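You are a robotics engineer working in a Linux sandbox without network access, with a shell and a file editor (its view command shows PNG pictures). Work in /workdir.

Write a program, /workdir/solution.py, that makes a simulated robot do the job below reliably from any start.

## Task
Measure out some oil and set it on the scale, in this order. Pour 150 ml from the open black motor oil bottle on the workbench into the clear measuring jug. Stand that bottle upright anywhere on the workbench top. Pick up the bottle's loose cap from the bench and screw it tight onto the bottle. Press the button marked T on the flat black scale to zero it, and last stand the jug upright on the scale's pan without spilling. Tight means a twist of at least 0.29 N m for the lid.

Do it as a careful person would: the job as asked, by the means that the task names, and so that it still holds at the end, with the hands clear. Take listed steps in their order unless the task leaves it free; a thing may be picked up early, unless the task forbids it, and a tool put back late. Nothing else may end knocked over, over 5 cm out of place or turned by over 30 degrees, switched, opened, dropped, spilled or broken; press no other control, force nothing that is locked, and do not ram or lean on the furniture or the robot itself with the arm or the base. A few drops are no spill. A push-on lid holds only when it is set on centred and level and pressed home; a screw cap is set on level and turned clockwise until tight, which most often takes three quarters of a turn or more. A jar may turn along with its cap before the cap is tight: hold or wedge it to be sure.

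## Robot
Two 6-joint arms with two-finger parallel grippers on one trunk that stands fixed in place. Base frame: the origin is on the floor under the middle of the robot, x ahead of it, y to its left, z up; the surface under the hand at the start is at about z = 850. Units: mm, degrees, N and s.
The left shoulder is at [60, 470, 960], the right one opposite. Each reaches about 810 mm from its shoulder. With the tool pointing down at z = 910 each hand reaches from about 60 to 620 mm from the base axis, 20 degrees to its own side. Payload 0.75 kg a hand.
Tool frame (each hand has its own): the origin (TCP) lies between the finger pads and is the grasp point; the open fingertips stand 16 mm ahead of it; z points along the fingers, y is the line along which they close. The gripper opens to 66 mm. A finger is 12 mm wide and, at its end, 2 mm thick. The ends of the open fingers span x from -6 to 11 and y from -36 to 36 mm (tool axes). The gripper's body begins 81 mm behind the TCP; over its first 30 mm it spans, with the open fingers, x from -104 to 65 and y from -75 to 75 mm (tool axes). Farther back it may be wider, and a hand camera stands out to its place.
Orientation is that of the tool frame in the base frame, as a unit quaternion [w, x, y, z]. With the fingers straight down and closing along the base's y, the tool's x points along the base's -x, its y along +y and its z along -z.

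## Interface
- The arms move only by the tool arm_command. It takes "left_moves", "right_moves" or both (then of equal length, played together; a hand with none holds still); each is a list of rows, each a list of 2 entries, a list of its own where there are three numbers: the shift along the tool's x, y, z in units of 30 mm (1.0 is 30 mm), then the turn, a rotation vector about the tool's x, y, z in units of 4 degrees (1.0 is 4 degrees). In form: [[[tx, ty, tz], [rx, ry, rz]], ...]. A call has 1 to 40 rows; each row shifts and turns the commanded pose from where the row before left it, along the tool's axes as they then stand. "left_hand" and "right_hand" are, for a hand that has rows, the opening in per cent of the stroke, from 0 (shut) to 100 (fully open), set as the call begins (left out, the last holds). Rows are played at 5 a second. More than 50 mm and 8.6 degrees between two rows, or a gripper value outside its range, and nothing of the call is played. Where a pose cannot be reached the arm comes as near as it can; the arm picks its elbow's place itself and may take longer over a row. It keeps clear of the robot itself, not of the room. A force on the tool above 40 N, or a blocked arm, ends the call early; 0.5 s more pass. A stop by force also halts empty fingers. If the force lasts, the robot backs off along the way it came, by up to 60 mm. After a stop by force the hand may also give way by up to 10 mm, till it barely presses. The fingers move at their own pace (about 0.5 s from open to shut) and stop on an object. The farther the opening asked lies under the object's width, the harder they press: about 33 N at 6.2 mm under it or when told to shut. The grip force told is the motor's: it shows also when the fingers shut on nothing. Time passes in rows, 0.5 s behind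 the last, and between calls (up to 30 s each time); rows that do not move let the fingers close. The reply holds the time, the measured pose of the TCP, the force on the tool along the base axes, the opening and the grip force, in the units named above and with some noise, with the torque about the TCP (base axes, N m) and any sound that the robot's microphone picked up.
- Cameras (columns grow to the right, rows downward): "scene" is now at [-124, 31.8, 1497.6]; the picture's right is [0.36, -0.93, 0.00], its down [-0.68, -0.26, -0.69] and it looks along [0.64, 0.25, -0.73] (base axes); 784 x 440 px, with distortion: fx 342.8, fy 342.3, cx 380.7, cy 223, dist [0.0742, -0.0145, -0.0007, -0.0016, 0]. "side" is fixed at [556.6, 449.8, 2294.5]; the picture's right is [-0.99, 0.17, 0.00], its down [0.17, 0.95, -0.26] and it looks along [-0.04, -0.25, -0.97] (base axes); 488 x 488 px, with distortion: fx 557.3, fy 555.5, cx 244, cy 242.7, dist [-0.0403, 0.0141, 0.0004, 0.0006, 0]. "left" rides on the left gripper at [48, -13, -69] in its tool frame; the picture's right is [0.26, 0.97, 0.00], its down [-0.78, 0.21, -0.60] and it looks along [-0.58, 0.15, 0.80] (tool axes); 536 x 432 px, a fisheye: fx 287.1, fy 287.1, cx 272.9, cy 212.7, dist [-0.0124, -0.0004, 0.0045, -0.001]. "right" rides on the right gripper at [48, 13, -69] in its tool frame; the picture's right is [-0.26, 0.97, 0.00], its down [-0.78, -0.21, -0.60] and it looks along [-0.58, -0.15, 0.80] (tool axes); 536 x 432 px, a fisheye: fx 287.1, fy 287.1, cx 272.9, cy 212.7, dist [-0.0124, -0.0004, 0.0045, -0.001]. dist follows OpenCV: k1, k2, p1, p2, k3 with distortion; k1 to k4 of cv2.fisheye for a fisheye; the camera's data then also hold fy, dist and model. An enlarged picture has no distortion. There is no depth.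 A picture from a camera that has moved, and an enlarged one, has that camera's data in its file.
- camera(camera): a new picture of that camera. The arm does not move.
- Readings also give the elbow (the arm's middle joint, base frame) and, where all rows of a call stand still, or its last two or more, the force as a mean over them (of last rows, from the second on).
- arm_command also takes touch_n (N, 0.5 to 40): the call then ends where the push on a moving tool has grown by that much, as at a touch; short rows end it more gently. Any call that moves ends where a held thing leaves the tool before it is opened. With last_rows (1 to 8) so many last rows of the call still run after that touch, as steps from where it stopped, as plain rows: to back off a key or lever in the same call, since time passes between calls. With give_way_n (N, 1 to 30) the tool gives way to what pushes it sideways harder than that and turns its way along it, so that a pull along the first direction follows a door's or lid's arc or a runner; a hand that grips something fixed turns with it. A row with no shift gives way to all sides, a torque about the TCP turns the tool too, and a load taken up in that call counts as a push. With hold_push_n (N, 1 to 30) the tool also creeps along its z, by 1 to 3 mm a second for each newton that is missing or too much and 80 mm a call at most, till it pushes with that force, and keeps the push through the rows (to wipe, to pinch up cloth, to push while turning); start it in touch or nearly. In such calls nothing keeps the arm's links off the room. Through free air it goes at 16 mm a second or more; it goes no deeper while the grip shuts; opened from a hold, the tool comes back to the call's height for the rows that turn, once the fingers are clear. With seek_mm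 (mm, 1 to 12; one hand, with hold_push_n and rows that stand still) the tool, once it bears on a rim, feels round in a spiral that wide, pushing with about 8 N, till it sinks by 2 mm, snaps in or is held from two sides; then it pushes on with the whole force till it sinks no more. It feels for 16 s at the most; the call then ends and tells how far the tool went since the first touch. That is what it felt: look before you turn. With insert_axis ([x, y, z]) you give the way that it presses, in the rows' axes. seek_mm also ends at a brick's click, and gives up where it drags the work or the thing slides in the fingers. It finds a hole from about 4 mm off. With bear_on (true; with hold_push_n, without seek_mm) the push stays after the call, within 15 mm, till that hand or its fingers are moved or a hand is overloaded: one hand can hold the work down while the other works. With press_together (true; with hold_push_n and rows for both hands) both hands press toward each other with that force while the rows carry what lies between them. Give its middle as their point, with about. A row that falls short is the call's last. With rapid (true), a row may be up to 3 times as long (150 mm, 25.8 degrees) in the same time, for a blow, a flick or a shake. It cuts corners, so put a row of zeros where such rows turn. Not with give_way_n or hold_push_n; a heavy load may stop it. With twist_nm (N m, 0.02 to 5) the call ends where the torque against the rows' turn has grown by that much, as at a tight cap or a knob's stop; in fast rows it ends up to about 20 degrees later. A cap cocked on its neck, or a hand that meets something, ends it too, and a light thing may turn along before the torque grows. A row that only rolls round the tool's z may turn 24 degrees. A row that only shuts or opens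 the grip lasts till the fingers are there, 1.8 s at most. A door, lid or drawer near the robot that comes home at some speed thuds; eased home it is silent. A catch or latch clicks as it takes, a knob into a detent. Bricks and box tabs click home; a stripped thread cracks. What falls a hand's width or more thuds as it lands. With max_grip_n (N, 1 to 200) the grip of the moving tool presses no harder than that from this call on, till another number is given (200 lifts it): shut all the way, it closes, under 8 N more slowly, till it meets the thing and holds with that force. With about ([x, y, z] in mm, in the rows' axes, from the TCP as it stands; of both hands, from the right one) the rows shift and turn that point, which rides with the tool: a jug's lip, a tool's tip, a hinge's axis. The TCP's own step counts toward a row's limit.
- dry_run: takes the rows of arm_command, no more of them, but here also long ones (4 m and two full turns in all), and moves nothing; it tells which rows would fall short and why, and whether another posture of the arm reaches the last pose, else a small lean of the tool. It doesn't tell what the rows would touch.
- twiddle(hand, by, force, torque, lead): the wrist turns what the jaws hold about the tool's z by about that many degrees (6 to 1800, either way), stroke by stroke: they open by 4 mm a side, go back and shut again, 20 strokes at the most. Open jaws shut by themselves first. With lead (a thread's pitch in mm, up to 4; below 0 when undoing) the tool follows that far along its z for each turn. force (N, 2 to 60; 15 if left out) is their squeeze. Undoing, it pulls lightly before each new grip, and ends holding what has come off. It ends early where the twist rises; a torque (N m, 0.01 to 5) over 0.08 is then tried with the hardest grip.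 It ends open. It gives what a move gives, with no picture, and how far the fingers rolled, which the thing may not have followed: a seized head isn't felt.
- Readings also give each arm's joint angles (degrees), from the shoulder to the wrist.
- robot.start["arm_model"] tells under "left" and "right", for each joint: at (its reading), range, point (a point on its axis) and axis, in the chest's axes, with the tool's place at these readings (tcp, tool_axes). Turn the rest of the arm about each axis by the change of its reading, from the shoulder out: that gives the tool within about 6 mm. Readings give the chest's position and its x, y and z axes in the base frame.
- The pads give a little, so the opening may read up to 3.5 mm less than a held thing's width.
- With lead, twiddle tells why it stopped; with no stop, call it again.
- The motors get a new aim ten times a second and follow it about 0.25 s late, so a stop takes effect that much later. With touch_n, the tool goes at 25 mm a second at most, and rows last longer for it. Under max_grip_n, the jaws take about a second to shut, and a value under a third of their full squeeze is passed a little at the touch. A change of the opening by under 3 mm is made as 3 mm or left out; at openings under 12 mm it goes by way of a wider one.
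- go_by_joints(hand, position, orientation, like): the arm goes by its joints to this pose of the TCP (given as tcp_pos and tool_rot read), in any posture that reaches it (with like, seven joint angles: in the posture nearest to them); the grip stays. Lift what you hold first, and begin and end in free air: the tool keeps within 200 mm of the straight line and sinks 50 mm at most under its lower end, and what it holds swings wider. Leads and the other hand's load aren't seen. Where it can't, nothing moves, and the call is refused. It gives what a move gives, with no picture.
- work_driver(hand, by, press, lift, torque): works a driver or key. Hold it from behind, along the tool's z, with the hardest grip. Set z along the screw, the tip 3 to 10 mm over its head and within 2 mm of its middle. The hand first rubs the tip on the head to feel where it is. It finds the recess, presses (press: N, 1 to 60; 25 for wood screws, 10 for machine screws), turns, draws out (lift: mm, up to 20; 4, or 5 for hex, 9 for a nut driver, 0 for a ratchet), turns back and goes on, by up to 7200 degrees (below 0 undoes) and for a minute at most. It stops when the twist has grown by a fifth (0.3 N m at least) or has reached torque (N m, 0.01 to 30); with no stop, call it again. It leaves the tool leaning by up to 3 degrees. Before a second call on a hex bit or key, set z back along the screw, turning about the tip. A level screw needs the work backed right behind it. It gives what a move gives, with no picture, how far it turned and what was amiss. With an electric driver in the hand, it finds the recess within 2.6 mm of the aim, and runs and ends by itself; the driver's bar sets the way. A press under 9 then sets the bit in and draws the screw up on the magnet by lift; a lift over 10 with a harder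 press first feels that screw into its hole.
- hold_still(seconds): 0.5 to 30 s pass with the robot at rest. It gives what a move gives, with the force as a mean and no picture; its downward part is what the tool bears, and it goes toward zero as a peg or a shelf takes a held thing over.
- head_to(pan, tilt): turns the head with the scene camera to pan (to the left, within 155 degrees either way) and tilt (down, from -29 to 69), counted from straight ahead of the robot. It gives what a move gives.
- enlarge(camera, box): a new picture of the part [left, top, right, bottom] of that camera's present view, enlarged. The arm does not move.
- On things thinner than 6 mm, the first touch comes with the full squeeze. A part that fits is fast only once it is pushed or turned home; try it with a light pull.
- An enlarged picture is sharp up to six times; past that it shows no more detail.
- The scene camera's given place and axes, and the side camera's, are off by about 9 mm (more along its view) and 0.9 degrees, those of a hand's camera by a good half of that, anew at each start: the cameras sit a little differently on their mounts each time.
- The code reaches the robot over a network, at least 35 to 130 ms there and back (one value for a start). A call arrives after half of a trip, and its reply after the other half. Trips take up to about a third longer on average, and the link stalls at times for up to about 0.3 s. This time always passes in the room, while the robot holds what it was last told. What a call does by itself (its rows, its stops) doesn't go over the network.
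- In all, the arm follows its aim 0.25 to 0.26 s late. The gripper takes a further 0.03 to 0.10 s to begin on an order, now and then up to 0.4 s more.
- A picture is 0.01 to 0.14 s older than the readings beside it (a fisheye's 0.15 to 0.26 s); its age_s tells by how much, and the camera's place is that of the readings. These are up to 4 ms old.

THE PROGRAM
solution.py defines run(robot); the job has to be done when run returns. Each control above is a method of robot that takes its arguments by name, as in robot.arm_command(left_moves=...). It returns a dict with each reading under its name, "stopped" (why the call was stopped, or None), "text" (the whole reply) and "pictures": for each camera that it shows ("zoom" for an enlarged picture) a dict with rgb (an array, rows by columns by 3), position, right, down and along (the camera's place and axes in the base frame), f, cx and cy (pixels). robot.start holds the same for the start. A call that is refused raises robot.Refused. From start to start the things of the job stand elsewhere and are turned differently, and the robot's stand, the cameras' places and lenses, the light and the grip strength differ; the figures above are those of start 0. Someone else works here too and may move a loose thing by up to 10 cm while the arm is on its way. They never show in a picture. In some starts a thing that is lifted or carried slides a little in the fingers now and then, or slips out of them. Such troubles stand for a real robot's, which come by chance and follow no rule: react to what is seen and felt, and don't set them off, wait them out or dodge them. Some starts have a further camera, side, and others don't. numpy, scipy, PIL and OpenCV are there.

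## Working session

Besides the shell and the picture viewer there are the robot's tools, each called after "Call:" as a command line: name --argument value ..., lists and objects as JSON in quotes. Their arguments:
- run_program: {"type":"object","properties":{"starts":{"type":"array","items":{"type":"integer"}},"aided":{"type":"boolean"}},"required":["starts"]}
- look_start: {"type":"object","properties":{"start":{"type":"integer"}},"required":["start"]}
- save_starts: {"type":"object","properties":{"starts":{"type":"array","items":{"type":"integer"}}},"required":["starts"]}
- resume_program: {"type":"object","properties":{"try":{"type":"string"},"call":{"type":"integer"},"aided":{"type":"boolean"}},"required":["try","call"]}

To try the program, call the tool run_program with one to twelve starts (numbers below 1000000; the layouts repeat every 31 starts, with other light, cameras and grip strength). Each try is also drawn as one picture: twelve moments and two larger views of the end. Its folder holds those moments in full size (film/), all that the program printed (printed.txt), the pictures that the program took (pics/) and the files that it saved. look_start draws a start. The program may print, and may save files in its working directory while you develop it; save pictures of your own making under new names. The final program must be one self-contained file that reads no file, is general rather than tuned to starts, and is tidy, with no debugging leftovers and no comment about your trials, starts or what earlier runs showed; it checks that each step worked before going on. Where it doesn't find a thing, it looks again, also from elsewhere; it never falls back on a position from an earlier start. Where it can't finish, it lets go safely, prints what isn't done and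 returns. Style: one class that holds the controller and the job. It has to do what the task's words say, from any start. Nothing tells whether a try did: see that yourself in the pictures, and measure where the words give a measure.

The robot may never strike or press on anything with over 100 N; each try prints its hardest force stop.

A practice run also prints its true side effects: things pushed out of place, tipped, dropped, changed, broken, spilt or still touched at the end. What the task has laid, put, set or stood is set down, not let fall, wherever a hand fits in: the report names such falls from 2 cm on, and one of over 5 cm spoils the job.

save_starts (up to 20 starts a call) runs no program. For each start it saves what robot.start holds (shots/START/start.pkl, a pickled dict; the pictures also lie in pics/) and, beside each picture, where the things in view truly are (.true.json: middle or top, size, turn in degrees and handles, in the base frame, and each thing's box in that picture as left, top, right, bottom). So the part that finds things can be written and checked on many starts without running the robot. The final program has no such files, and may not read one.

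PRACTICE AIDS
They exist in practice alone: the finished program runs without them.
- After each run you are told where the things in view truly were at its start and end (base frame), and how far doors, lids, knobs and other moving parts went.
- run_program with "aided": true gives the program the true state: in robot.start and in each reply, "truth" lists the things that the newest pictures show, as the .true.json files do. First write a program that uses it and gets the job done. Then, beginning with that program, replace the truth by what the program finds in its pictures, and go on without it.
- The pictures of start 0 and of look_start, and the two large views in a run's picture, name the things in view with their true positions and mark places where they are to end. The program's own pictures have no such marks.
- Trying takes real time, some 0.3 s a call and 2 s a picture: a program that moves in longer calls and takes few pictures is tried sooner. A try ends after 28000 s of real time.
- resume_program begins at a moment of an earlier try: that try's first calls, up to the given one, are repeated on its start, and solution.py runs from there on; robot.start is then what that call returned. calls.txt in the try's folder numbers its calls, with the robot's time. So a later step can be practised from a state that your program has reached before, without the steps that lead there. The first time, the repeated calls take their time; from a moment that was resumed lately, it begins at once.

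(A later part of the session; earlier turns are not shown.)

```bash
cd /workdir; cat src/30_fit.py src/40_things.py src/45_oil.py
```

```text
# ---------------------------------------------------------------- fitting outlines

def mesh_edges(grid):
    """Convex edges of a mesh of rings: middles, vectors and the normals of the two faces."""
    after = np.roll(grid, -1, 1)
    normals = unit(np.cross(after[:-1] - grid[1:], after[1:] - grid[:-1]))
    centres = (grid[:-1] + grid[1:] + after[:-1] + after[1:]) / 4
    kinds = [(grid[:-1], grid[1:], np.roll(normals, 1, 1), normals,
              centres - np.roll(centres, 1, 1)),
             (grid[1:-1], after[1:-1], normals[:-1], normals[1:], centres[1:] - centres[:-1])]
    edges = [np.stack([(a + b) / 2, b - a, n, m], -2)[((m - n) * step).sum(-1) > 1e-6]
             for a, b, n, m, step in kinds]
    return np.concatenate(edges)


def finer(table, step):
    """A table of rows that begin with a radius and a height, filled in to this spacing."""
    table = np.array(table, float)
    parts = [np.linspace(a, b, int(np.hypot(*(b - a)[:2]) / step) + 1, endpoint=False)
             for a, b in zip(table[:-1], table[1:])]
    return np.concatenate(parts + [table[-1:]])


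def rounded(table, count=72, step=3.0):
    """Rings from rows of half length, height, half width and corner radius, from the bottom up."""
    around = level(np.r_[0, np.arange(0.5, 360), 360])
    rings = []
    for length, z, width, corner in finer(table, step):
        ring = np.sign(around.round(9)) * [length - corner, width - corner, 0] + corner * around
        way = np.r_[0, np.cumsum(np.linalg.norm(np.diff(ring, axis=0), axis=1))]
        marks = np.linspace(0, way[-1], count, endpoint=False)
        rings.append(np.stack([np.interp(marks, way, v) for v in ring.T], -1) + z * UP)
    return np.array(rings)


def lathe(profile, count=72, step=3.0):
    """The rings of a round thing with this profile of radii and heights."""
    return rounded([(r, z, r, r) for r, z in profile], count, step)


def outline(edges, eye):
    """Points, outward normals and lengths of the line where a mesh turns away from the eye."""
    sight = unit(eye - edges[:, 0])
    a, b = (edges[:, 2] * sight).sum(1), (edges[:, 3] * sight).sum(1)
    on = a * b < 0
    edges, sight = edges[on], sight[on]
    normals = unit(np.abs(b[on, None]) * edges[:, 2] + np.abs(a[on, None]) * edges[:, 3])
    lengths = np.abs((np.cross(normals, sight) * edges[:, 1]).sum(1))
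    keep = lengths > 0.2
    return edges[keep, 0], normals[keep], lengths[keep]


def sample(image, uv):
    uv = np.asarray(uv, np.float32)
    flat = uv.reshape(-1, uv.shape[-2], 2)
    values = cv2.remap(image, flat[..., 0], flat[..., 1], cv2.INTER_LINEAR,
                       borderMode=cv2.BORDER_REPLICATE)
    return values.reshape(uv.shape[:-1] + image.shape[2:])


def seen_outline(cam, edges, pose):
    """The outline within a picture: own points, pixels, normals, pixels a mm and lengths."""
    points, normals, lengths = outline(edges, local(pose, cam["p"]))
    uv = project(cam, placed(pose, points))
    along = np.cross(normals, unit(points - local(pose, cam["p"])))
    tangents = project(cam, placed(pose, points + 0.1 * along)) - uv
    outward = project(cam, placed(pose, points + 0.1 * normals)) - uv
    across = unit(tangents[:, ::-1] * [1, -1])
    scale = (across * outward).sum(1) * 10
    inside = in_view(cam, uv, 4)
    return [v[inside] for v in (points, uv, across * np.sign(scale)[:, None], np.abs(scale),
                                lengths)]


def find_edges(image, uv, across, reach, strength):
    """How many pixels outward the best edge lies from each point, and how strong it is."""
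    steps = np.linspace(-1, 1, 2 * int(np.max(reach, initial=2)) + 9)
    offsets = steps * (np.reshape(reach, (-1, 1)) + 1.5)
    spots = uv[:, None] + offsets[..., None] * across[:, None]
    sideways = across[:, None, ::-1] * [1, -1]
    rise = sum(sample(image, spots + side + across[:, None])
               - sample(image, spots + side - across[:, None])
               for side in (-1.5 * sideways, 0, 1.5 * sideways)) / 3
    power = strength(rise)
    peaks = (power[:, 1:-1] >= power[:, :-2]) & (power[:, 1:-1] > power[:, 2:])
    rated = power[:, 1:-1] * peaks * np.exp(-1.2 * steps[1:-1] ** 2)
    rows, best = np.arange(len(uv)), rated.argmax(1) + 1
    fine = peak_offset(power[rows, best - 1], power[rows, best], power[rows, best + 1])
    shift = offsets[rows, best] + np.clip(fine, -1, 1) * (offsets[:, 1] - offsets[:, 0])
    return shift, power[rows, best] * (rated.max(1, initial=0) > 0)


def fit_outline(cams, thing, pose, spread, reaches=(8, 4, 2, 1.2)):
    """Fit a thing's pose to its edges in pictures; also gives the share of outline that fits."""
    images = [thing["image"](cam["rgb"]) for cam in cams]
    spread, change, share = np.array(spread, float), np.zeros(6), 0.0
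    free = np.flatnonzero(spread > 0)
    for reach in reaches:
        now, slopes, misses, weights = nudged(pose, change), [], [], []
        for cam, image in zip(cams, images):
            points, uv, across, scale, lengths = seen_outline(cam, thing["edges"], now)
            if len(uv) < 8:
                continue
            shift, power = find_edges(image, uv, across, reach * scale, thing["strength"])
            moves = [project(cam, placed(nudged(pose, change + 0.1 * step), points)) - uv
                     for step in np.eye(6)[free]]
            slopes.append(10 * (np.array(moves) * across).sum(-1).T / scale[:, None])
            misses.append(shift / scale)
            weights.append(np.c_[lengths, np.clip(power, 0, 1)])
        if not slopes:
            return pose, 0.0
        slopes, misses, (lengths, trust) = (np.concatenate(slopes), np.concatenate(misses),
                                            np.concatenate(weights).T)
        step = np.zeros(len(free))
        for width in reach * np.array([1.0, 0.6, 0.4, 0.3, 0.25, 0.25]):
            w = lengths * trust / (1 + ((misses - slopes @ step) / width) ** 2) ** 2 / 2
            step = np.linalg.solve((slopes.T * w) @ slopes + np.diag(spread[free] ** -2),
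                                   (slopes.T * w) @ misses - change[free] / spread[free] ** 2)
        change[free] += step
        share = np.average(trust * (np.abs(misses - slopes @ step) < 0.7), weights=lengths)
    return nudged(pose, change), float(share)


def edge_directions(image, faint):
    """Each pixel's edge direction at twice its angle, with a length that nears 1 on clear edges."""
    du, dv = (cv2.Sobel(image, cv2.CV_32F, *order, scale=0.25).reshape(*image.shape[:2], -1)
              for order in ((1, 0), (0, 1)))
    field = np.stack([(du * du - dv * dv).sum(-1), (2 * du * dv).sum(-1)], -1)
    return field / ((du * du + dv * dv).sum(-1) + faint ** 2)[..., None]


def search(cam, thing, x_range, y_range, step, count, z=BENCH_Z):
    """The best separate standing poses in an area, by how their outlines lie along edges."""
    grid = level_grid(x_range, y_range, z, step)
    field = edge_directions(thing["image"](cam["rgb"]), thing["faint"])
    per_mm = cam["f"][0] / np.linalg.norm(grid.mean((0, 1)) - cam["p"])
    field = blur(field, max(0.4 * step * per_mm, 0.6))
    found = []
    for rows in np.array_split(grid, 1 + int(np.ptp(x_range) / 110), 0):
        for block in np.array_split(rows, 1 + int(np.ptp(y_range) / 110), 1):
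            spots = block.reshape(-1, 3)
            middle = spots.mean(0)
            for yaw in np.arange(0, thing["period"], 2 * step):
                pose = standing(middle, yaw, z)
                points, uv, across, _, lengths = seen_outline(cam, thing["edges"], pose)
                if len(uv) < 20:
                    continue
                way = np.cumsum(lengths)
                pick = np.searchsorted(way, np.linspace(0, 0.999, 150) * way[-1])
                points, uv, (u, v) = placed(pose, points[pick]), uv[pick], across[pick].T
                slopes = np.array([project(cam, points + axis) - uv for axis in np.eye(3)[:2]])
                values = sample(field, uv + np.tensordot((spots - middle)[:, :2], slopes, 1))
                scores = values.reshape(len(spots), -1) @ np.c_[u * u - v * v, 2 * u * v].ravel()
                found.append((scores.max(), spots[scores.argmax()], yaw))
    best = []
    for _, spot, yaw in sorted(found, key=lambda entry: -entry[0]):
        if len(best) < count and all(np.linalg.norm(spot - other[0]) > 30 for other in best):
            best.append(standing(spot, yaw, z))
    return best


# ---------------------------------------------------------------- the things

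def redness(rgb):
    rgb = blur(rgb, 0.8)
    return ((rgb[..., 0] - rgb[..., 1:].max(-1)) / (rgb.max(-1) + 25))[..., None]


def log_colours(rgb):
    return blur(np.log(rgb + 20.0), 0.8)


def contrast(full):
    return lambda rise: np.linalg.norm(rise, axis=-1) / full


def jug_edges():
    """A tapered beaker with its spout toward -x and a flat hook of a handle toward +x."""
    wall = lathe([(0.1, 0), (48, 0), (48.8, 1.5), (JUG_RADIUS, JUG_HEIGHT),
                  (JUG_RADIUS - 1.5, JUG_HEIGHT), (JUG_RADIUS - 1.7, JUG_HEIGHT - 3)], 96)
    angles = np.arange(96) * 360 / 96
    spout = np.clip(1 - np.abs(angles - 180) / 36, 0, 1) ** 1.6
    rise = np.clip((wall[..., 2] - 107) / (JUG_HEIGHT - 107), 0, 1) ** 2
    wall += 14.3 * (spout * rise)[..., None] * level(angles)
    path = np.insert(finer([(57, 133), (80, 132), (90, 125), (93, 112), (92, 70), (89, 34)], 3),
                     1, 0, axis=1)
    normals = np.cross([0, 1, 0], unit(np.gradient(path, axis=0)))
    around = level(np.arange(16) * 22.5)
    handle = path[:, None] + 4.5 * around[:, :1] * normals[:, None] + 11 * around * [0, 1, 0]
    floor = lathe([(46.5, 1.5), (47, 2.5), (0.1, 2.5)], 96, 50)
    return np.concatenate([mesh_edges(part) for part in (wall, handle, floor)])


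def scale_edges():
    """A flat slab with its display and its button toward -x."""
    def slab(length, width, corner, low, high, count):
        return rounded([(length, low, width, corner), (length, high, width, corner),
                        (0.1, high, 0.1, 0.1)], count, 200)

    parts = (slab(110, 85, 20, 13, PAN_Z, 240), slab(12, 30, 0.5, 17.9, PAN_Z, 64) + [-86, 0, 0],
             slab(9, 9, 9, PAN_Z, BUTTON[2], 24) + BUTTON * [1, 1, 0])
    return np.concatenate([mesh_edges(part) for part in parts])


CAP_HEIGHT = 22.0
MOUTH_Z, MOUTH_RADIUS = 223.0, 16.6
JUG_HEIGHT, JUG_RADIUS = 145.0, 59.1
PAN_Z, PAN, BUTTON = 18.0, np.array([18.0, 0.0, 18.0]), np.array([-86.0, -55.0, 21.0])
THINGS = {
    "cap": {"edges": mesh_edges(lathe([(0.1, 0), (19.8, 0), (19.8, 1.5), (19.4, 2), (19.3, 20.3),
                                       (18, CAP_HEIGHT), (0.1, CAP_HEIGHT)], 48)),
            "image": redness, "strength": lambda rise: -rise[..., 0] / 0.12,
            "faint": 0.15, "period": 1, "enough": 0.45,
            "solids": [(-20, 20, 20, 0, 22, 20)]},
    "bottle": {"edges": mesh_edges(rounded(
        [(0.1, 0, 0.1, 0.1), (53, 0, 24, 15), (56.5, 2, 27, 17), (58.1, 6, 28.5, 18.5),
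         (58.1, 135, 28.5, 18.5), (57.7, 148, 27.8, 18.5), (54.3, 158, 26.8, 19.5),
         (43, 170, 23.7, 19.3), (30.3, 182, 22, 18), (19, 192, 18.8, 17), (16.5, 198, 16.5, 16.5),
         (16.6, 210, 16.6, 16.6), (16.2, 210, 16.2, 16.2), (16.2, 207, 16.2, 16.2)], 96)),
        "image": log_colours, "strength": contrast(0.12), "faint": 0.08, "period": 180,
        "enough": 0.58, "solids": [(-58.5, 58.5, 29, 0, 165, 15), (-45, 45, 25, 0, 182, 18),
                                   (-30, 30, 22, 0, 194, 18), (-20, 20, 20, 0, 230, 20)]},
    "jug": {"edges": jug_edges(), "image": log_colours, "strength": contrast(0.06),
            "faint": 0.04, "period": 360, "enough": 0.46,
            "solids": [(-60, 60, 60, 0, 145, 60), (-74, 0, 20, 110, 145, 15),
                       (0, 101, 12, 25, 140, 3)]},
    "scale": {"edges": scale_edges(), "image": log_colours, "strength": contrast(0.12),
              "faint": 0.08, "period": 360, "enough": 0.62,
              "solids": [(-110, 110, 85, 0, 21, 15)]}}


# ---------------------------------------------------------------- room to move

def box_points(low, high, step=14.0):
    """Points on the faces of a box."""
    axes = [np.linspace(a, b, int(np.ceil(abs(b - a) / step)) + 1) for a, b in zip(low, high)]
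    points = np.stack(np.meshgrid(*axes), -1).reshape(-1, 3)
    return points[((points == low) | (points == high)).any(1)]


def finger_points(opening):
    """Points on both fingers, in the tool's axes."""
    parts = [((-29, 6, -74), (31, 30, -45)), ((-19, 4, -45), (22, 24, -28)),
             ((-11, 2, -28), (15, 16, -8)), ((-6, 0, -8), (11, 6, 16))]
    finger = np.concatenate([box_points(*part) for part in parts]) + [0, opening / 2, 0]
    return np.concatenate([finger, finger * [1, -1, 1]])


HAND_BODY = np.concatenate([box_points(*part) for part in (
    ((-22, -76, -101), (22, 76, -74)), ((-116, -24, -139), (-38, 24, -97)),
    ((20, -30, -96), (65, 30, -69)), ((-42, -42, -235), (42, 42, -101)))])


def solid_distance(pose, solid, points):
    """Distances to an upright block: its ends in x, half width, foot, top and corner radius."""
    start, end, width, foot, top, corner = solid
    d = (np.abs(local(pose, points) - [(start + end) / 2, 0, (foot + top) / 2])
         - [(end - start) / 2 - corner, width - corner, (top - foot) / 2])
    side = np.linalg.norm(np.maximum(d[:, :2], 0), axis=1) + np.minimum(d[:, :2].max(1), 0) - corner
    return (np.hypot(np.maximum(side, 0), np.maximum(d[:, 2], 0))
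            + np.minimum(np.maximum(side, d[:, 2]), 0))


@functools.cache
def thing_points(name):
    """Points all over a thing, in its own axes."""
    points = THINGS[name]["edges"][:, 0]
    return points[np.unique((points / 12).round(), axis=0, return_index=True)[1]]


def pour_pose(way, tilt):
    """The bottle, rolled to its right by this tilt, on a way that ends with its lip over the jug."""
    jug, heading, lift = way
    axes = turn([0, 0, heading]) @ turn([tilt, 0, 0])
    heights = np.array([263, 261, 229, 188, 180]) + lift * np.array([1, 0.8, 0.45, 0.22, 0])
    lip = (jug + level(heading + 90) * np.interp(tilt, [0, 30, 55], [180, 102, 24])
           + UP * np.interp(tilt, [0, 30, 55, 80, 100], heights))
    return lip - axes @ [0, -MOUTH_RADIUS, MOUTH_Z], axes


SIDE_GRASP = np.array([-5.0, 0.0, 110.0]), tool_axes(0, 90)
SAFE_Z = BENCH_Z + 295
OPEN_HAND = np.concatenate([HAND_BODY, finger_points(66)])
HAND_WITH_BOTTLE = np.concatenate([OPEN_HAND, local(SIDE_GRASP, thing_points("bottle"))])


def neck_grasps(radial):
    """Grips on the bottle's neck, for an arm that comes along this heading in the bottle's axes."""
    return [(UP * (216 - 0.04 * lean), tool_axes(radial + aside, lean))
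            for lean in (0, 15, 30, 45) for aside in (0, -30, 30, -60, 60)]


def cap_grasps(radial, leans=(0,)):
    return [(UP * (2 + level(lean) @ [16, 11, 0]), tool_axes(radial + aside, lean))
            for lean in leans for aside in sorted(range(-160, 161, 20), key=abs)]


def rim_grasps(radial):
    """Pinches on the jug's wall, well away from its handle and its spout."""
    grasps = []
    for lean, aside, side in itertools.product((0, 20, 35, 50, 62),
                                               (0, 25, -25, 50, -50, 90, -90), (1, -1)):
        around = radial + aside + 90 * side
        if 32 < abs(wrap(around)) < 135:
            depth = 12 + 0.1 * lean
            axes = turn(4 * level(around + 90)) @ tool_axes(radial + aside, lean)
            grasps.append((level(around) * (JUG_RADIUS - 0.8 - 0.07 * depth)
                           + UP * (JUG_HEIGHT - depth), axes))
    return grasps


# ---------------------------------------------------------------- the oil in the jug

JUG_FLOOR, JUG_BORE, JUG_FLARE = 4.5, 47.1, 0.0718


def yellowness(cam, points):
    colour = np.log(sample(cam["rgb"].astype(np.float32), project(cam, points)) + 8.0)
    return (colour[..., 0] + colour[..., 1]) / 2 - colour[..., 2]


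def jug_volume(height):
    """The ml that the jug holds up to this height over its foot."""
    top, bottom = JUG_BORE + JUG_FLARE * height, JUG_BORE + JUG_FLARE * JUG_FLOOR
    return np.pi * (top ** 3 - bottom ** 3) / (3000 * JUG_FLARE)


def oil_volume(cam, empty, jug):
    """The ml in the jug, by how far up its far wall it is yellower than in the empty picture."""
    floor = jug + UP * JUG_FLOOR + (level(np.arange(0, 360, 6))
                                    * 42 * np.sqrt(np.linspace(0.02, 1, 20))[:, None, None])
    wet = np.mean(yellowness(cam, floor) - yellowness(empty, floor) > 0.12)
    if wet < 0.4:
        return 20.0 * wet
    heights = np.arange(0, 60, 0.1)[:, None, None]
    wall = (jug + UP * heights + (JUG_BORE + JUG_FLARE * heights)
            * level(bearing(jug - cam["p"]) + np.arange(-50, 50)))
    tint = yellowness(cam, wall) - yellowness(empty, wall)
    profile = np.sort(tint, axis=1)[:, 20:80].mean(1)
    below, above = (np.convolve(profile, kernel, "valid") for kernel in
                    (np.r_[np.zeros(20), np.ones(20)], np.r_[np.ones(20), np.zeros(20)]))
    return max(float(jug_volume(0.1 * (np.argmax(below - 1.3 * above) + 19.5))), 20.0 * wet)
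```

```bash
cd /workdir; cat src/50_control.py src/55_world.py
```

```text
class OilJob:
    """The robot's controller and the job."""

    def __init__(self, robot):
        self.robot = robot
        self.state = dict(robot.start)
        self.arms = {hand: arm_of(robot.start, hand) for hand in HANDS}
        self.errors = {hand: np.zeros(17) for hand in HANDS}
        self.head_error = np.zeros(6)
        self.matched = []
        self.overview = self.tiles = self.grid = self.chart = self.chart_error = None
        self.strip, self.fixtures, self.things = None, [], {}
        self.held = {}

    # ------------------------------------------------------------ readings and moves

    def call(self, name, **arguments):
        reply = getattr(self.robot, name)(**arguments)
        self.state.update(reply)
        return reply

    def joints(self, hand):
        return np.array(self.state[hand + "_joint angles"], float)[JOINTS]

    def read_pose(self, hand):
        w, x, y, z = self.state[hand + "_tool_rot"]
        return (np.array(self.state[hand + "_tcp_pos"], float),
                Rotation.from_quat([x, y, z, w]).as_matrix())

    def pose(self, hand):
        """Where the tool truly is."""
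        return corrected(self.arms[hand], self.joints(hand), self.errors[hand],
                         self.read_pose(hand))

    def aim(self, hand, pose, like):
        """The read pose and joint angles at which the tool truly has this pose."""
        arm, errors = self.arms[hand], self.errors[hand]
        joints = arm_joints(arm, relative(arm_foot(arm, errors), pose), like)
        if joints is None:
            raise RuntimeError(f"a pose is out of the {hand} arm's reach")
        joints = joints - errors[:6]
        return arm_chain(arm, joints)[2:], joints

    def rows_through(self, hand, poses, speed, spin):
        """Rows that take the tool through true poses, at mm and degrees a second."""
        rows, like = [], self.joints(hand)
        here, read = self.pose(hand), self.read_pose(hand)
        for pose in poses:
            distance, angle = gap(here, pose)
            count = int(max(1, np.ceil(5 * distance / speed), np.ceil(5 * angle / spin)))
            for i in range(1, count + 1):
                goal, like = self.aim(hand, blend(here, pose, i / count), like)
                rows.append([(read[1].T @ (goal[0] - read[0]) / 30).tolist(),
                             (turn_vector(read[1].T @ goal[1]) / 4).tolist()])
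                read = goal
            here = pose
        return rows

    def play(self, hand, rows, **options):
        """Play rows; returns why they were stopped, or None."""
        for first in range(0, len(rows), 40):
            reply = self.call("arm_command", **{hand + "_moves": rows[first:first + 40]}, **options)
            if reply["stopped"]:
                return reply["stopped"]
        return None

    def move(self, hand, *poses, speed=120.0, spin=30.0, **options):
        return self.play(hand, self.rows_through(hand, poses, speed, spin), **options)

    def settle(self, hand, pose, within=1.0, tries=5):
        """Take up what the joints' friction has left of a move."""
        for _ in range(tries):
            distance, angle = gap(self.pose(hand), pose)
            if distance < within and angle < 0.5 * within:
                return
            if self.move(hand, blend(self.pose(hand), pose, 0.7), speed=60.0):
                return

    def go(self, hand, *poses, within=2.5, **pace):
        """Move through free air and come to rest at the last pose."""
        stopped = self.move(hand, *poses, **pace)
        if stopped:
            raise RuntimeError(f"the {hand} arm was stopped on its way: {stopped}")
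        self.settle(hand, poses[-1], within)

    def swing(self, hand, pose):
        """Go to a pose by the joints, high over the bench, into the unflipped wrist posture."""
        (position, axes), joints = self.aim(hand, pose, None)
        x, y, z, w = Rotation.from_matrix(axes).as_quat().tolist()
        reply = self.call("go_by_joints", hand=hand, position=position.tolist(),
                          orientation=[w, x, y, z], like=np.insert(joints, 2, 0.0).tolist())
        if reply["stopped"]:
            raise RuntimeError(f"the {hand} arm was stopped on its way: {reply['stopped']}")

    def grip(self, hand, opening, rows=4, **options):
        """Set the opening in mm; returns the opening that the fingers got to."""
        self.play(hand, [STILL] * rows, **{hand + "_hand": min(100.0, opening / 0.66)}, **options)
        return self.state[hand + "_opening"]

    def polar_pose(self, hand, outward, radius, z, heading=0.0, lean=0.0, roll=0.0):
        """A pose given from the shoulder; angles count toward the arm's own side."""
        shoulder = self.arms[hand]["shoulder"]
        side = np.sign(shoulder[1])
        return (at_height(shoulder + level(side * outward) * radius, z),
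                tool_axes(side * (outward + heading), lean, side * roll))

    def park(self, hand):
        self.swing(hand, self.polar_pose(hand, 35, 260, BENCH_Z + 350))

    # ------------------------------------------------------------ pictures

    def look(self):
        """A new overview from the head camera."""
        self.overview = camera_of(self.call("camera", camera="scene")["pictures"]["scene"])
        return shifted(self.overview, self.head_error)

    def enlarge_raw(self, pixel, half):
        rows, columns = self.overview["rgb"].shape[:2]
        wide = half * columns / rows
        u, v = np.clip(pixel[0], wide, columns - wide), np.clip(pixel[1], half, rows - half)
        box = [int(round(x)) for x in (u - wide, v - half, u + wide, v + half)]
        return camera_of(self.call("enlarge", camera="scene", box=box)["pictures"]["zoom"])

    def enlarge(self, points, margin=10):
        """An enlarged picture from the head camera that holds these points."""
        uv = project(shifted(self.overview, self.head_error), np.reshape(points, (-1, 3)))
        low, high = uv.min(0), uv.max(0)
        rows, columns = self.overview["rgb"].shape[:2]
        half = max((high - low) * [rows / columns, 1]) / 2 + margin
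        half = np.clip(half, rows / 12, rows / 2)
        return shifted(self.enlarge_raw((low + high) / 2, half), self.head_error)

    def hand_picture(self, hand):
        self.call("hold_still", seconds=0.5)
        return camera_of(self.call("camera", camera=hand)["pictures"][hand])

    def hand_view(self, hand, raw):
        return hand_camera(self.arms[hand], self.joints(hand), self.errors[hand], raw)

    # ------------------------------------------------------------ calibration

    def chart_bench(self):
        """Photograph the blue strip of the bench and keep the pattern of its paint."""
        coarse = level_grid((150, 800), (-700, 800), BENCH_Z, 5.0)
        image, seen = drape([self.look()], coarse)
        blue = blueness(blur(image, 1.0))
        paint = (blue > 0.4 * np.percentile(blue[seen], 90)) & seen
        paint = cv2.morphologyEx(paint.astype(np.uint8), cv2.MORPH_OPEN, disc(13))
        if paint.sum() < 2000:
            raise RuntimeError("the workbench is not in view")
        middle = np.median(coarse[paint > 0][:, 0])
        self.tiles = [self.enlarge_raw(project(self.overview, [middle, y, BENCH_Z]), 66)
                      for y in (330, 100, -130, -360, -590, 560)]
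        self.grid = level_grid((middle - 220, middle + 220), (-720, 720), BENCH_Z)
        self.draw_chart()

    def draw_chart(self):
        tiles = [shifted(tile, self.head_error) for tile in self.tiles]
        self.chart = paint_pattern(*drape(tiles, self.grid))[0]
        self.chart_error = self.head_error.copy()

    def match_picture(self, hand, raw):
        """Match a hand picture to the bench's chart and keep the matches for the calibration."""
        cam = self.hand_view(hand, raw)
        near = np.abs(self.grid[0, :, 1] - cam["p"][1]) < 520
        found = register(cam, self.grid[:, near], np.ascontiguousarray(self.chart[:, near]))
        if found is None:
            return False
        sights, targets = found
        head = shifted(self.overview, self.chart_error)
        self.matched.append({"hand": hand, "joints": self.joints(hand), "cam": raw,
                             "sights": sights, "head": unit(targets - head["p"]) @ head["R"],
                             "weights": match_weights(cam, sights, targets)})
        return True

    def match_misfit(self, match, head_error, errors):
        head = shifted(self.overview, head_error)
        cam = hand_camera(self.arms[match["hand"]], match["joints"], errors, match["cam"])
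        targets = meet_level(head["p"], match["head"] @ head["R"].T, BENCH_Z)
        return match["weights"] @ bench_misfit(cam, match["sights"], targets)

    def solve_calibration(self):
        """Fit the head camera's, the joints' and the mounts' errors to all matches."""
        arm_spread = [0.8, 0.8, 0.8, 2.5, 2, 2.5, 4, 4, 3, 0.3, 0.3, 5, 5, 6, 0.4, 0.4, 0.4]
        spread = np.r_[9, 9, 9, 0.7, 0.7, 0.7, arm_spread, arm_spread]
        place = {"left": np.s_[6:23], "right": np.s_[23:40]}

        def parts(x):
            return [self.match_misfit(m, x[:6], x[place[m["hand"]]]) for m in self.matched]

        x = np.r_[self.head_error, self.errors["left"], self.errors["right"]]
        while self.matched:
            x = least_squares(lambda x: np.concatenate(parts(x) + [x / spread]), x,
                              x_scale=spread, max_nfev=12).x
            badness = [np.sqrt(np.mean(part ** 2)) for part in parts(x)]
            if max(badness) < 2.0:
                break
            del self.matched[int(np.argmax(badness))]
        self.head_error = x[:6]
        self.errors = {hand: x[place[hand]] for hand in HANDS}

    def calibrate(self):
        """Let both hand cameras see the bench from several postures, high above the things."""
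        self.call("head_to", pan=6.0, tilt=47.0)
        for hand in HANDS:
            self.park(hand)
        self.chart_bench()
        postures = [(-35, 350, 0, 0, 0), (-35, 370, 0, 0, 85), (-30, 400, 0, 0, -85),
                    (-50, 470, -10, 25, 0), (-25, 330, -55, 35, 0), (-35, 520, 0, 80, 150),
                    (-5, 400, 0, 10, 140), (-45, 430, 35, 35, -120), (-15, 450, -35, 70, -140)]
        for hand in HANDS:
            for outward, radius, heading, lean, roll in postures:
                z = BENCH_Z + 290 + 0.7 * lean
                self.swing(hand, self.polar_pose(hand, outward, radius, z, heading, lean, roll))
                self.match_picture(hand, self.hand_picture(hand))
            self.park(hand)
        self.solve_calibration()
        for hand in HANDS:
            if sum(match["hand"] == hand for match in self.matched) < 4:
                raise RuntimeError(f"the {hand} hand camera could not be matched to the bench")
        self.draw_chart()

    # ------------------------------------------------------------ the things on the bench

    def survey_bench(self):
        """Find the front and back of the blue strip, the clutter behind it and the vice."""
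        cam = self.look()
        grid = level_grid((100, 850), (-450, 900), BENCH_Z, 3.0)
        image, seen = drape([cam], grid)
        blue = blueness(blur(image, 1.0))
        share = ((blue > 0.4 * np.percentile(blue[seen], 90)) & seen).mean(1)
        rows = cv2.connectedComponents((share > 0.5 * share.max()).astype(np.uint8)[None])[1][0]
        xs = grid[rows == np.bincount(rows[rows > 0]).argmax(), 0, 0]
        back = float(xs.max())
        self.strip = (max(float(xs.min()) + 20, back - 300), back)
        self.fixtures = [(standing([back, 0]), (15, 900, 2000, 0, 75, 0)),
                         (standing([back, 0]), (150, 900, 2000, 0, 450, 0))]
        red = (redness(image)[..., 0] > 0.2) & seen & (grid[..., 0] < back)
        red = cv2.morphologyEx(red.astype(np.uint8), cv2.MORPH_OPEN, disc(3))
        count, labels, stats, _ = cv2.connectedComponentsWithStats(red)
        for label in range(1, count):
            if stats[label, cv2.CC_STAT_AREA] > 1000:
                spots = grid[labels == label]
                edge = spots[:, 1].min()
                far = spots[spots[:, 1] < edge + 25, 0].max()
                self.fixtures += [(standing([far, edge + 200]), (-170, 5, 200, 0, 22, 0)),
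                                  (standing([far, edge + 200]), (-330, 5, 175, 0, 95, 0))]

    def zoom_on(self, name, pose, margin=6):
        return self.enlarge(placed(pose, thing_points(name)), margin)

    def locate(self, name, cam, guess, span=15.0):
        """The pose of a standing thing near a guess, and the share of its outline that fits."""
        x, y, z = guess[0]
        thing = THINGS[name]
        for pose in search(cam, thing, (x - span, x + span), (y - span, y + span), 1.5, 1, z):
            return fit_outline([cam], thing, pose, [10, 10, 0, 0, 0, 10 * (thing["period"] > 1)],
                               (5, 3, 2, 1.2))
        return guess, 0.0

    def find_with_head(self, name):
        x_range = (self.strip[0] - 10, self.strip[1] + 40)
        guesses = search(self.look(), THINGS[name], x_range, (-520, 700), 5.0, 4)
        return [self.locate(name, self.zoom_on(name, guess, 12), guess) for guess in guesses]

    def find_with_hand(self, name, hand, outward):
        self.swing(hand, self.polar_pose(hand, outward, 400, BENCH_Z + 290))
        cam = self.hand_view(hand, self.hand_picture(hand))
        self.park(hand)
        x_range, y = (self.strip[0] - 10, self.strip[1] + 40), cam["p"][1]
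        guesses = search(cam, THINGS[name], x_range, (y - 250, y + 250), 4.0, 4)
        return [self.locate(name, cam, guess) for guess in guesses]

    def find(self, name):
        """Find a thing on the bench, from the head and failing that from the hands."""
        looks = [lambda: self.find_with_head(name)] * 2
        looks += [lambda h=hand, o=outward: self.find_with_hand(name, h, o)
                  for hand in HANDS for outward in (-50, -20, 10)]
        for look in looks:
            pose, share = max(look(), key=lambda fit: fit[1], default=(None, 0.0))
            if share >= THINGS[name]["enough"]:
                self.things[name] = pose
                return pose
        raise RuntimeError(f"the {name} was not found")

    def room(self, points, ignore=()):
        """The least distance from these points to the bench, its fixtures and the things."""
        blocks = self.fixtures + [(pose, solid) for name, pose in self.things.items()
                                  if name not in ignore for solid in THINGS[name]["solids"]]
        gaps = [solid_distance(pose, solid, points).min() for pose, solid in blocks]
        return min(gaps + ([] if "bench" in ignore else [points[:, 2].min() - BENCH_Z]))
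```

```bash
cd /workdir; cat src/57_plan.py src/60_handling.py
```

```text
    # ------------------------------------------------------------ thinking moves through

    def follow(self, hand, poses, joints):
        """The joint angles along straight moves through poses, or None where they break off."""
        arm, path = self.arms[hand], [joints]
        here = arm_chain(arm, joints)[2:]
        for pose in poses:
            distance, angle = gap(here, pose)
            count = int(max(distance / 25, angle / 8)) + 1
            for i in range(1, count + 1):
                joints = arm_joints(arm, blend(here, pose, i / count), path[-1])
                if joints is None or np.abs(joints - path[-1]).max() > 45:
                    return None
                path.append(joints)
            here = pose

    def ease(self, hand, path):
        """How well joint angles keep from their ends and from a straight wrist; 1 is enough."""
        if path is None:
            return -9.0
        low, high = self.arms[hand]["range"].T
        return float(min((path - low).min() / 10, (high - path).min() / 10,
                         (np.abs(path[:, 4]).min() - 8) / 10, (160 - path[:, 2].max()) / 10,
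                         (path[:, 2].min() - 15) / 15))

    def swept(self, hand, path, tool_points):
        """Points of the forearm and of what rides on the tool, along joint angles."""
        parts = []
        for joints in path:
            elbow, wrist, *tool = arm_chain(self.arms[hand], joints)
            side = unit(np.cross(wrist - elbow, UP))
            under = unit(np.cross(wrist - elbow, side))
            parts += [placed(tool, tool_points)]
            parts += [np.linspace(elbow, wrist, 16) + 38 * v for v in (side, -side, under, -under)]
        return np.concatenate(parts)

    def rate(self, hand, path, tool_points, ignore=()):
        """Rate a path by its joints and its distance from things; 1 is enough."""
        ease = self.ease(hand, path)
        if ease < 0.5:
            return ease
        return min(ease, self.room(self.swept(hand, path, tool_points), ignore) / 15)

    def pour_ways(self):
        """The ways to tip the bottle over the jug, rated and with the best first."""
        rated = []
        for lift in (0, 55, 125):
            for heading in (-40, -25, -55, -10, -70):
                way = self.things["jug"][0], heading, lift
                poses = [compose(pour_pose(way, tilt), SIDE_GRASP) for tilt in (0, 30, 55, 80, 110)]
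                joints = arm_joints(self.arms["left"], poses[0])
                if joints is not None and joints[4] < 0:
                    path = self.follow("left", poses, joints)
                    rated.append((self.rate("left", path, HAND_WITH_BOTTLE, ["bottle"]), way))
        return sorted(rated, key=lambda entry: -min(entry[0], 1.0))

    def choose_way(self, ways, joints):
        """The best of the ways for a bottle that is held at these joint angles, with its rating."""
        best = -9.0, None
        for rating, way in ways:
            if min(rating, 1.0) > max(best[0], 0.3):
                start = compose(pour_pose(way, 0), SIDE_GRASP)
                place, axes = arm_chain(self.arms["left"], joints)[2:]
                path = self.follow("left", [(at_height(place, start[0][2]), axes), start], joints)
                rating = min(rating, self.rate("left", path, HAND_WITH_BOTTLE, ["bottle"]))
                if rating > best[0] and path is not None and path[-1, 4] < 0:
                    best = rating, way
        return best

    def rate_side_grasp(self, bottle, ways):
        """Rate taking a bottle that stands like this from the side and pouring from it."""
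        grasp = compose(bottle, SIDE_GRASP)
        joints = arm_joints(self.arms["left"], raised(grasp, 170))
        if joints is None or abs(joints[3]) > 50 or joints[4] > 0:
            return -9.0
        down = self.follow("left", [grasp, raised(grasp, 40)], joints)
        rating = self.rate("left", down, OPEN_HAND, ["bottle"])
        return rating if rating < 0.5 else min(rating, self.choose_way(ways, down[-1])[0])

    def rate_place(self, bottle):
        """Rate a place for the bottle by the room that it leaves and by the reach to its mouth."""
        points = placed(bottle, thing_points("bottle"))
        reach = np.linalg.norm((bottle[0] - self.arms["left"]["shoulder"])[:2])
        to_cap = np.linalg.norm((points - self.things["cap"][0])[:, :2], axis=1).min()
        return min(self.room(points, ["bottle", "bench"]) / 25, to_cap / 70, (490 - reach) / 20,
                   (points[:, 0].min() - self.strip[0]) / 20)

    def place_for_bottle(self, ways):
        """A pose from which the bottle can be poured and in which it can be capped."""
        shoulder = self.arms["left"]["shoulder"]
        poses = [standing(shoulder + level(angle) * reach, angle + askew)
                 for askew in (0, -12, 12) for reach in (440, 420, 460, 400)
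                 for angle in range(-70, 25, 3)]
        rated = sorted([(min(self.rate_place(pose), 1.5), pose) for pose in poses],
                       key=lambda entry: -round(entry[0], 1))
        best = 0.4, None
        for rating, pose in rated:
            if min(rating, 0.95) > best[0]:
                best = max(best, (min(rating, self.rate_side_grasp(pose, ways)), pose),
                           key=lambda entry: entry[0])
        return best[1]

    def radial(self, hand, pose):
        """The heading from a shoulder to a standing thing, in that thing's axes."""
        return bearing(pose[0] - self.arms[hand]["shoulder"]) - heading_of(pose)

    def way_down(self, hand, pose, ignore=(), tool_points=OPEN_HAND):
        """The best way down to a pose from above all things: rating, top pose and end joints."""
        arm, best = self.arms[hand], (-9.0, None, None)
        inward = unit(at_height(arm["shoulder"] - pose[0], 0))
        for back in (0, 40, 80, 120, 170):
            top = at_height(pose[0] + back * inward, max(SAFE_Z, pose[0][2])), pose[1]
            joints = arm_joints(arm, top)
            path = None if joints is None else self.follow(hand, [pose], joints)
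            rating = self.rate(hand, path, tool_points, ignore)
            if rating > best[0] + 0.1:
                best = rating, top, path[-1]
            if rating >= 1.2:
                break
        return best

    def choose_grasp(self, name, options, clear):
        """The first good one, or else the best, of options made of a hand, a grasp and a goal."""
        start, best = self.things[name], (0.6, None)
        for hand, grasp, goal in options:
            stops = [(start, 0)] + ([] if goal is None else [(start, 35), (goal, 20), (goal, 0)])
            poses = [raised(compose(pose, grasp), z) for pose, z in stops + [(stops[-1][0], clear)]]
            over = raised(poses[0], clear)
            joints = arm_joints(self.arms[hand], over)
            if joints is None:
                continue
            rating = self.rate(hand, self.follow(hand, poses, joints), OPEN_HAND,
                               [name, "bench", "scale"])
            if rating > best[0]:
                rating = min(rating, self.way_down(hand, over, [name])[0])
                best = max(best, (rating, (hand, grasp, goal)), key=lambda entry: entry[0])
            if best[0] >= 1.2:
                break
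        return best[1]

    def carry_path(self, name, start, goal, lifts):
        """Poses that take a standing thing to a goal as low as the things between them allow."""
        best = -np.inf, None
        across = np.cross(UP, unit(goal[0] - start[0] + 1e-6))
        for lift, aside in itertools.product(lifts, (0, 50, -50, 100, -100)):
            middle = blend(start, goal, 0.5)
            top = max(start[0][2], goal[0][2]) + lift
            poses = [(at_height(place, top), axes) for place, axes in
                     (start, (middle[0] + aside * across, middle[1]), goal)]
            stops = [blend(a, b, share) for a, b in zip(poses, poses[1:])
                     for share in np.linspace(0, 1, 8)]
            rooms = [self.room(placed(pose, thing_points(name)), [name, "bench"]) for pose in stops]
            spare = min(rooms) - min(18.0, rooms[0] - 2, rooms[-1] - 2)
            best = max(best, (spare, poses), key=lambda entry: entry[0])
            if spare >= 0:
                break
        return best[1]

    def free_spots(self, name, radius):
        """Places on the blue strip with this much room round them, the nearest to a thing first."""
        spots = level_grid((self.strip[0] + 35, self.strip[1] - 40), (-400, 650), BENCH_Z, 30.0)
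        spots = [spot for spot in spots.reshape(-1, 3)
                 if self.room(spot + UP * np.c_[[15, 80, 140]], [name, "bench"]) > radius]
        return sorted(spots, key=lambda spot: np.linalg.norm(spot - self.things[name][0]))

    # ------------------------------------------------------------ taking and setting down

    def come_down(self, hand, pose, ignore=()):
        """Swing over a pose, high above the things, and go down to it."""
        rating, top, _ = self.way_down(hand, pose, ignore)
        if rating < 0.3:
            raise RuntimeError(f"the {hand} hand has no free way down")
        self.swing(hand, top)
        self.go(hand, pose, within=3.0)

    def rise(self, hand, clear=50.0):
        """Go straight up out of the work, and on to a height above all things."""
        pose = self.pose(hand)
        if pose[0][2] > SAFE_Z - 30:
            return
        while clear > 5 and arm_joints(self.arms[hand], raised(pose, clear + 10)) is None:
            clear -= 10
        pose = raised(pose, min(clear, SAFE_Z - pose[0][2]))
        self.move(hand, pose, speed=60.0)
        top = self.way_down(hand, pose)[1]
        if top is not None:
            self.move(hand, top)

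    def descend(self, hand, goal, heights):
        """Come down on a pose in corrected stretches, minding what may be in the way."""
        for height in heights:
            for _ in range(2):
                if not self.move(hand, raised(goal, height), speed=40.0, touch_n=14.0):
                    break
            else:
                raise RuntimeError(f"something is in the {hand} hand's way")

    def look_again(self, name):
        """Refit a thing from the head; None if it is no longer where it was."""
        known = self.things[name]
        pose, share = self.locate(name, self.zoom_on(name, known, 12), known)
        there = share >= 0.85 * THINGS[name]["enough"] and np.linalg.norm(pose[0] - known[0]) < 9
        return pose if there else None

    def look_down_at(self, name, hand):
        """Refit a thing from the hand that is over it, or else from the head."""
        cam, known = self.hand_view(hand, self.hand_picture(hand)), self.things[name]
        x, y, z = known[0]
        guesses = search(cam, THINGS[name], (x - 50, x + 50), (y - 50, y + 50), 4.0, 1, z)
        pose, share = max((self.locate(name, cam, guess, 6.0) for guess in guesses + [known]),
                          key=lambda fit: fit[1])
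        if share < 0.75 * THINGS[name]["enough"] or np.linalg.norm(pose[0] - known[0]) > 9:
            pose = self.look_again(name)
        if pose is not None and name == "bottle" and gap(pose, known)[1] > 90:
            pose = standing(pose[0], heading_of(pose) + 180, z)
        if pose is None or gap(pose, known)[1] > 12:
            raise RuntimeError(f"the {name} is no longer where it was")
        self.things[name] = pose
        return pose

    def close_on(self, name, hand, width):
        """Shut the fingers on a standing thing that is this wide between them."""
        if abs(self.grip(hand, 0, 6) - width) > (5.0 if width > 10 else 4.0):
            raise RuntimeError(f"the fingers did not close on the {name} as they should")
        if width < 10 and self.state[hand + "_opening"] < 0.3:
            raise RuntimeError(f"the fingers missed the {name}")
        self.held[hand] = name, relative(self.pose(hand), self.things[name])

    def take(self, name, hand, grasp, opening, width, clear):
        """Grip a standing thing from above, after a look at it from close by."""
        self.grip(hand, opening, 1)
        self.come_down(hand, raised(compose(self.things[name], grasp), clear), [name])
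        at = compose(self.look_down_at(name, hand), grasp)
        self.go(hand, raised(at, clear - 18), speed=50.0, within=1.5)
        self.descend(hand, at, np.linspace(clear - 18, 0, 4)[1:])
        self.close_on(name, hand, width)

    def held_pose(self, hand):
        return compose(self.pose(hand), self.held[hand][1])

    def holding_at(self, hand, pose):
        """The tool's pose that gives the held thing this pose."""
        return compose(pose, inverse(self.held[hand][1]))

    def check_held(self, hand):
        """See from the head how the held thing lies in the fingers now."""
        name, pose = self.held[hand][0], self.held_pose(hand)
        thing, cam = THINGS[name], self.zoom_on(name, pose, 12)
        grip = local(pose, self.pose(hand)[0])
        guesses = [raised(pose, -drop) for drop in (0, 6, 12)]
        for angle in (-7, 7):
            swivel = turn(angle * self.held[hand][1][1][0 if name == "jug" else 1])
            guesses.append(compose(pose, (grip - swivel @ grip, swivel)))
        fits = [fit_outline([cam], thing, guess, [4, 4, 4, 3, 3, 3], (6, 4, 2, 1.2))
                for guess in guesses]
        pose, share = max(fits, key=lambda fit: fit[1])
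        if share < 0.7 * thing["enough"]:
            raise RuntimeError(f"the {name} is not seen in the hand")
        self.held[hand] = name, relative(self.pose(hand), pose)

    def set_down(self, hand, goal):
        """Lower the held thing, which hangs just over its goal, till it stands, and let go."""
        name = self.held[hand][0]
        for _ in range(4):
            if name != "cap":
                self.check_held(hand)
            if self.held_pose(hand)[0][2] < goal[0][2] + 2.0:
                break
            self.move(hand, self.holding_at(hand, raised(goal, 7)), speed=25.0)
            self.move(hand, self.holding_at(hand, raised(goal, -2.5)), speed=12.0, touch_n=8.0)
        else:
            raise RuntimeError(f"the {name} could not be set down")
        self.things[name] = standing(self.held_pose(hand)[0], heading_of(goal), goal[0][2])
        self.let_go(hand)

    def let_go(self, hand):
        opening = self.state[hand + "_opening"]
        self.grip(hand, 30 if opening < 10 else 66)
        self.held.pop(hand, None)

    def carry(self, hand, goal, lifts):
        """Lift the held thing, take it upright to its goal and set it down there."""
        name = self.held[hand][0]
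        poses = self.carry_path(name, self.things[name], goal, lifts)
        self.go(hand, self.holding_at(hand, poses[0]), speed=40.0, within=4.0)
        if name != "cap":
            self.check_held(hand)
        self.go(hand, *[self.holding_at(hand, pose) for pose in poses], speed=70.0, spin=20.0,
                within=4.0)
        self.set_down(hand, goal)

    def shift_bottle(self, goal):
        """Take the bottle by its neck and stand it at the goal, one way round or the other."""
        bottle = self.things["bottle"]
        goals = sorted([goal, standing(goal[0], heading_of(goal) + 180)],
                       key=lambda end: gap(bottle, end)[1])
        choice = self.choose_grasp("bottle", itertools.product(
            ["left"], neck_grasps(self.radial("left", bottle)), goals), 50)
        if choice is None:
            raise RuntimeError("the bottle is out of reach")
        hand, grasp, goal = choice
        self.take("bottle", hand, grasp, 66, 2 * MOUTH_RADIUS, 50)
        self.carry(hand, goal, (20, 42, 110, 170))
        self.rise(hand)

    def jug_options(self, place):
        """Hands, pinches and goals for taking the jug to a place, turning it with the arm."""
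        jug, options = self.things["jug"], []
        for hand in HANDS:
            swing = self.radial(hand, (place, jug[1])) - self.radial(hand, jug)
            goal = standing(place, heading_of(jug) + swing, place[2])
            options += [(hand, grasp, goal) for grasp in rim_grasps(self.radial(hand, jug))]
        return sorted(options, key=lambda option: round(option[1][1][2, 2], 1))

    def cap_options(self):
        """Hands, leaning grips and goals for taking the cap to where it can be had from above."""
        cap, shoulder = self.things["cap"], self.arms["left"]["shoulder"]
        goals = [standing(spot) for spot in self.free_spots("cap", 50)
                 if 260 < np.linalg.norm((spot - shoulder)[:2]) < 500]
        roomy = (goal for goal in goals if any(
            self.room(placed(compose(goal, grasp), OPEN_HAND), ["cap", "bench"]) > 25
            for grasp in cap_grasps(self.radial("left", goal))))
        for goal in itertools.islice(roomy, 8):
            for hand in HANDS:
                for grasp in cap_grasps(self.radial(hand, cap), (30, 45))[:24]:
                    yield hand, grasp, goal
```

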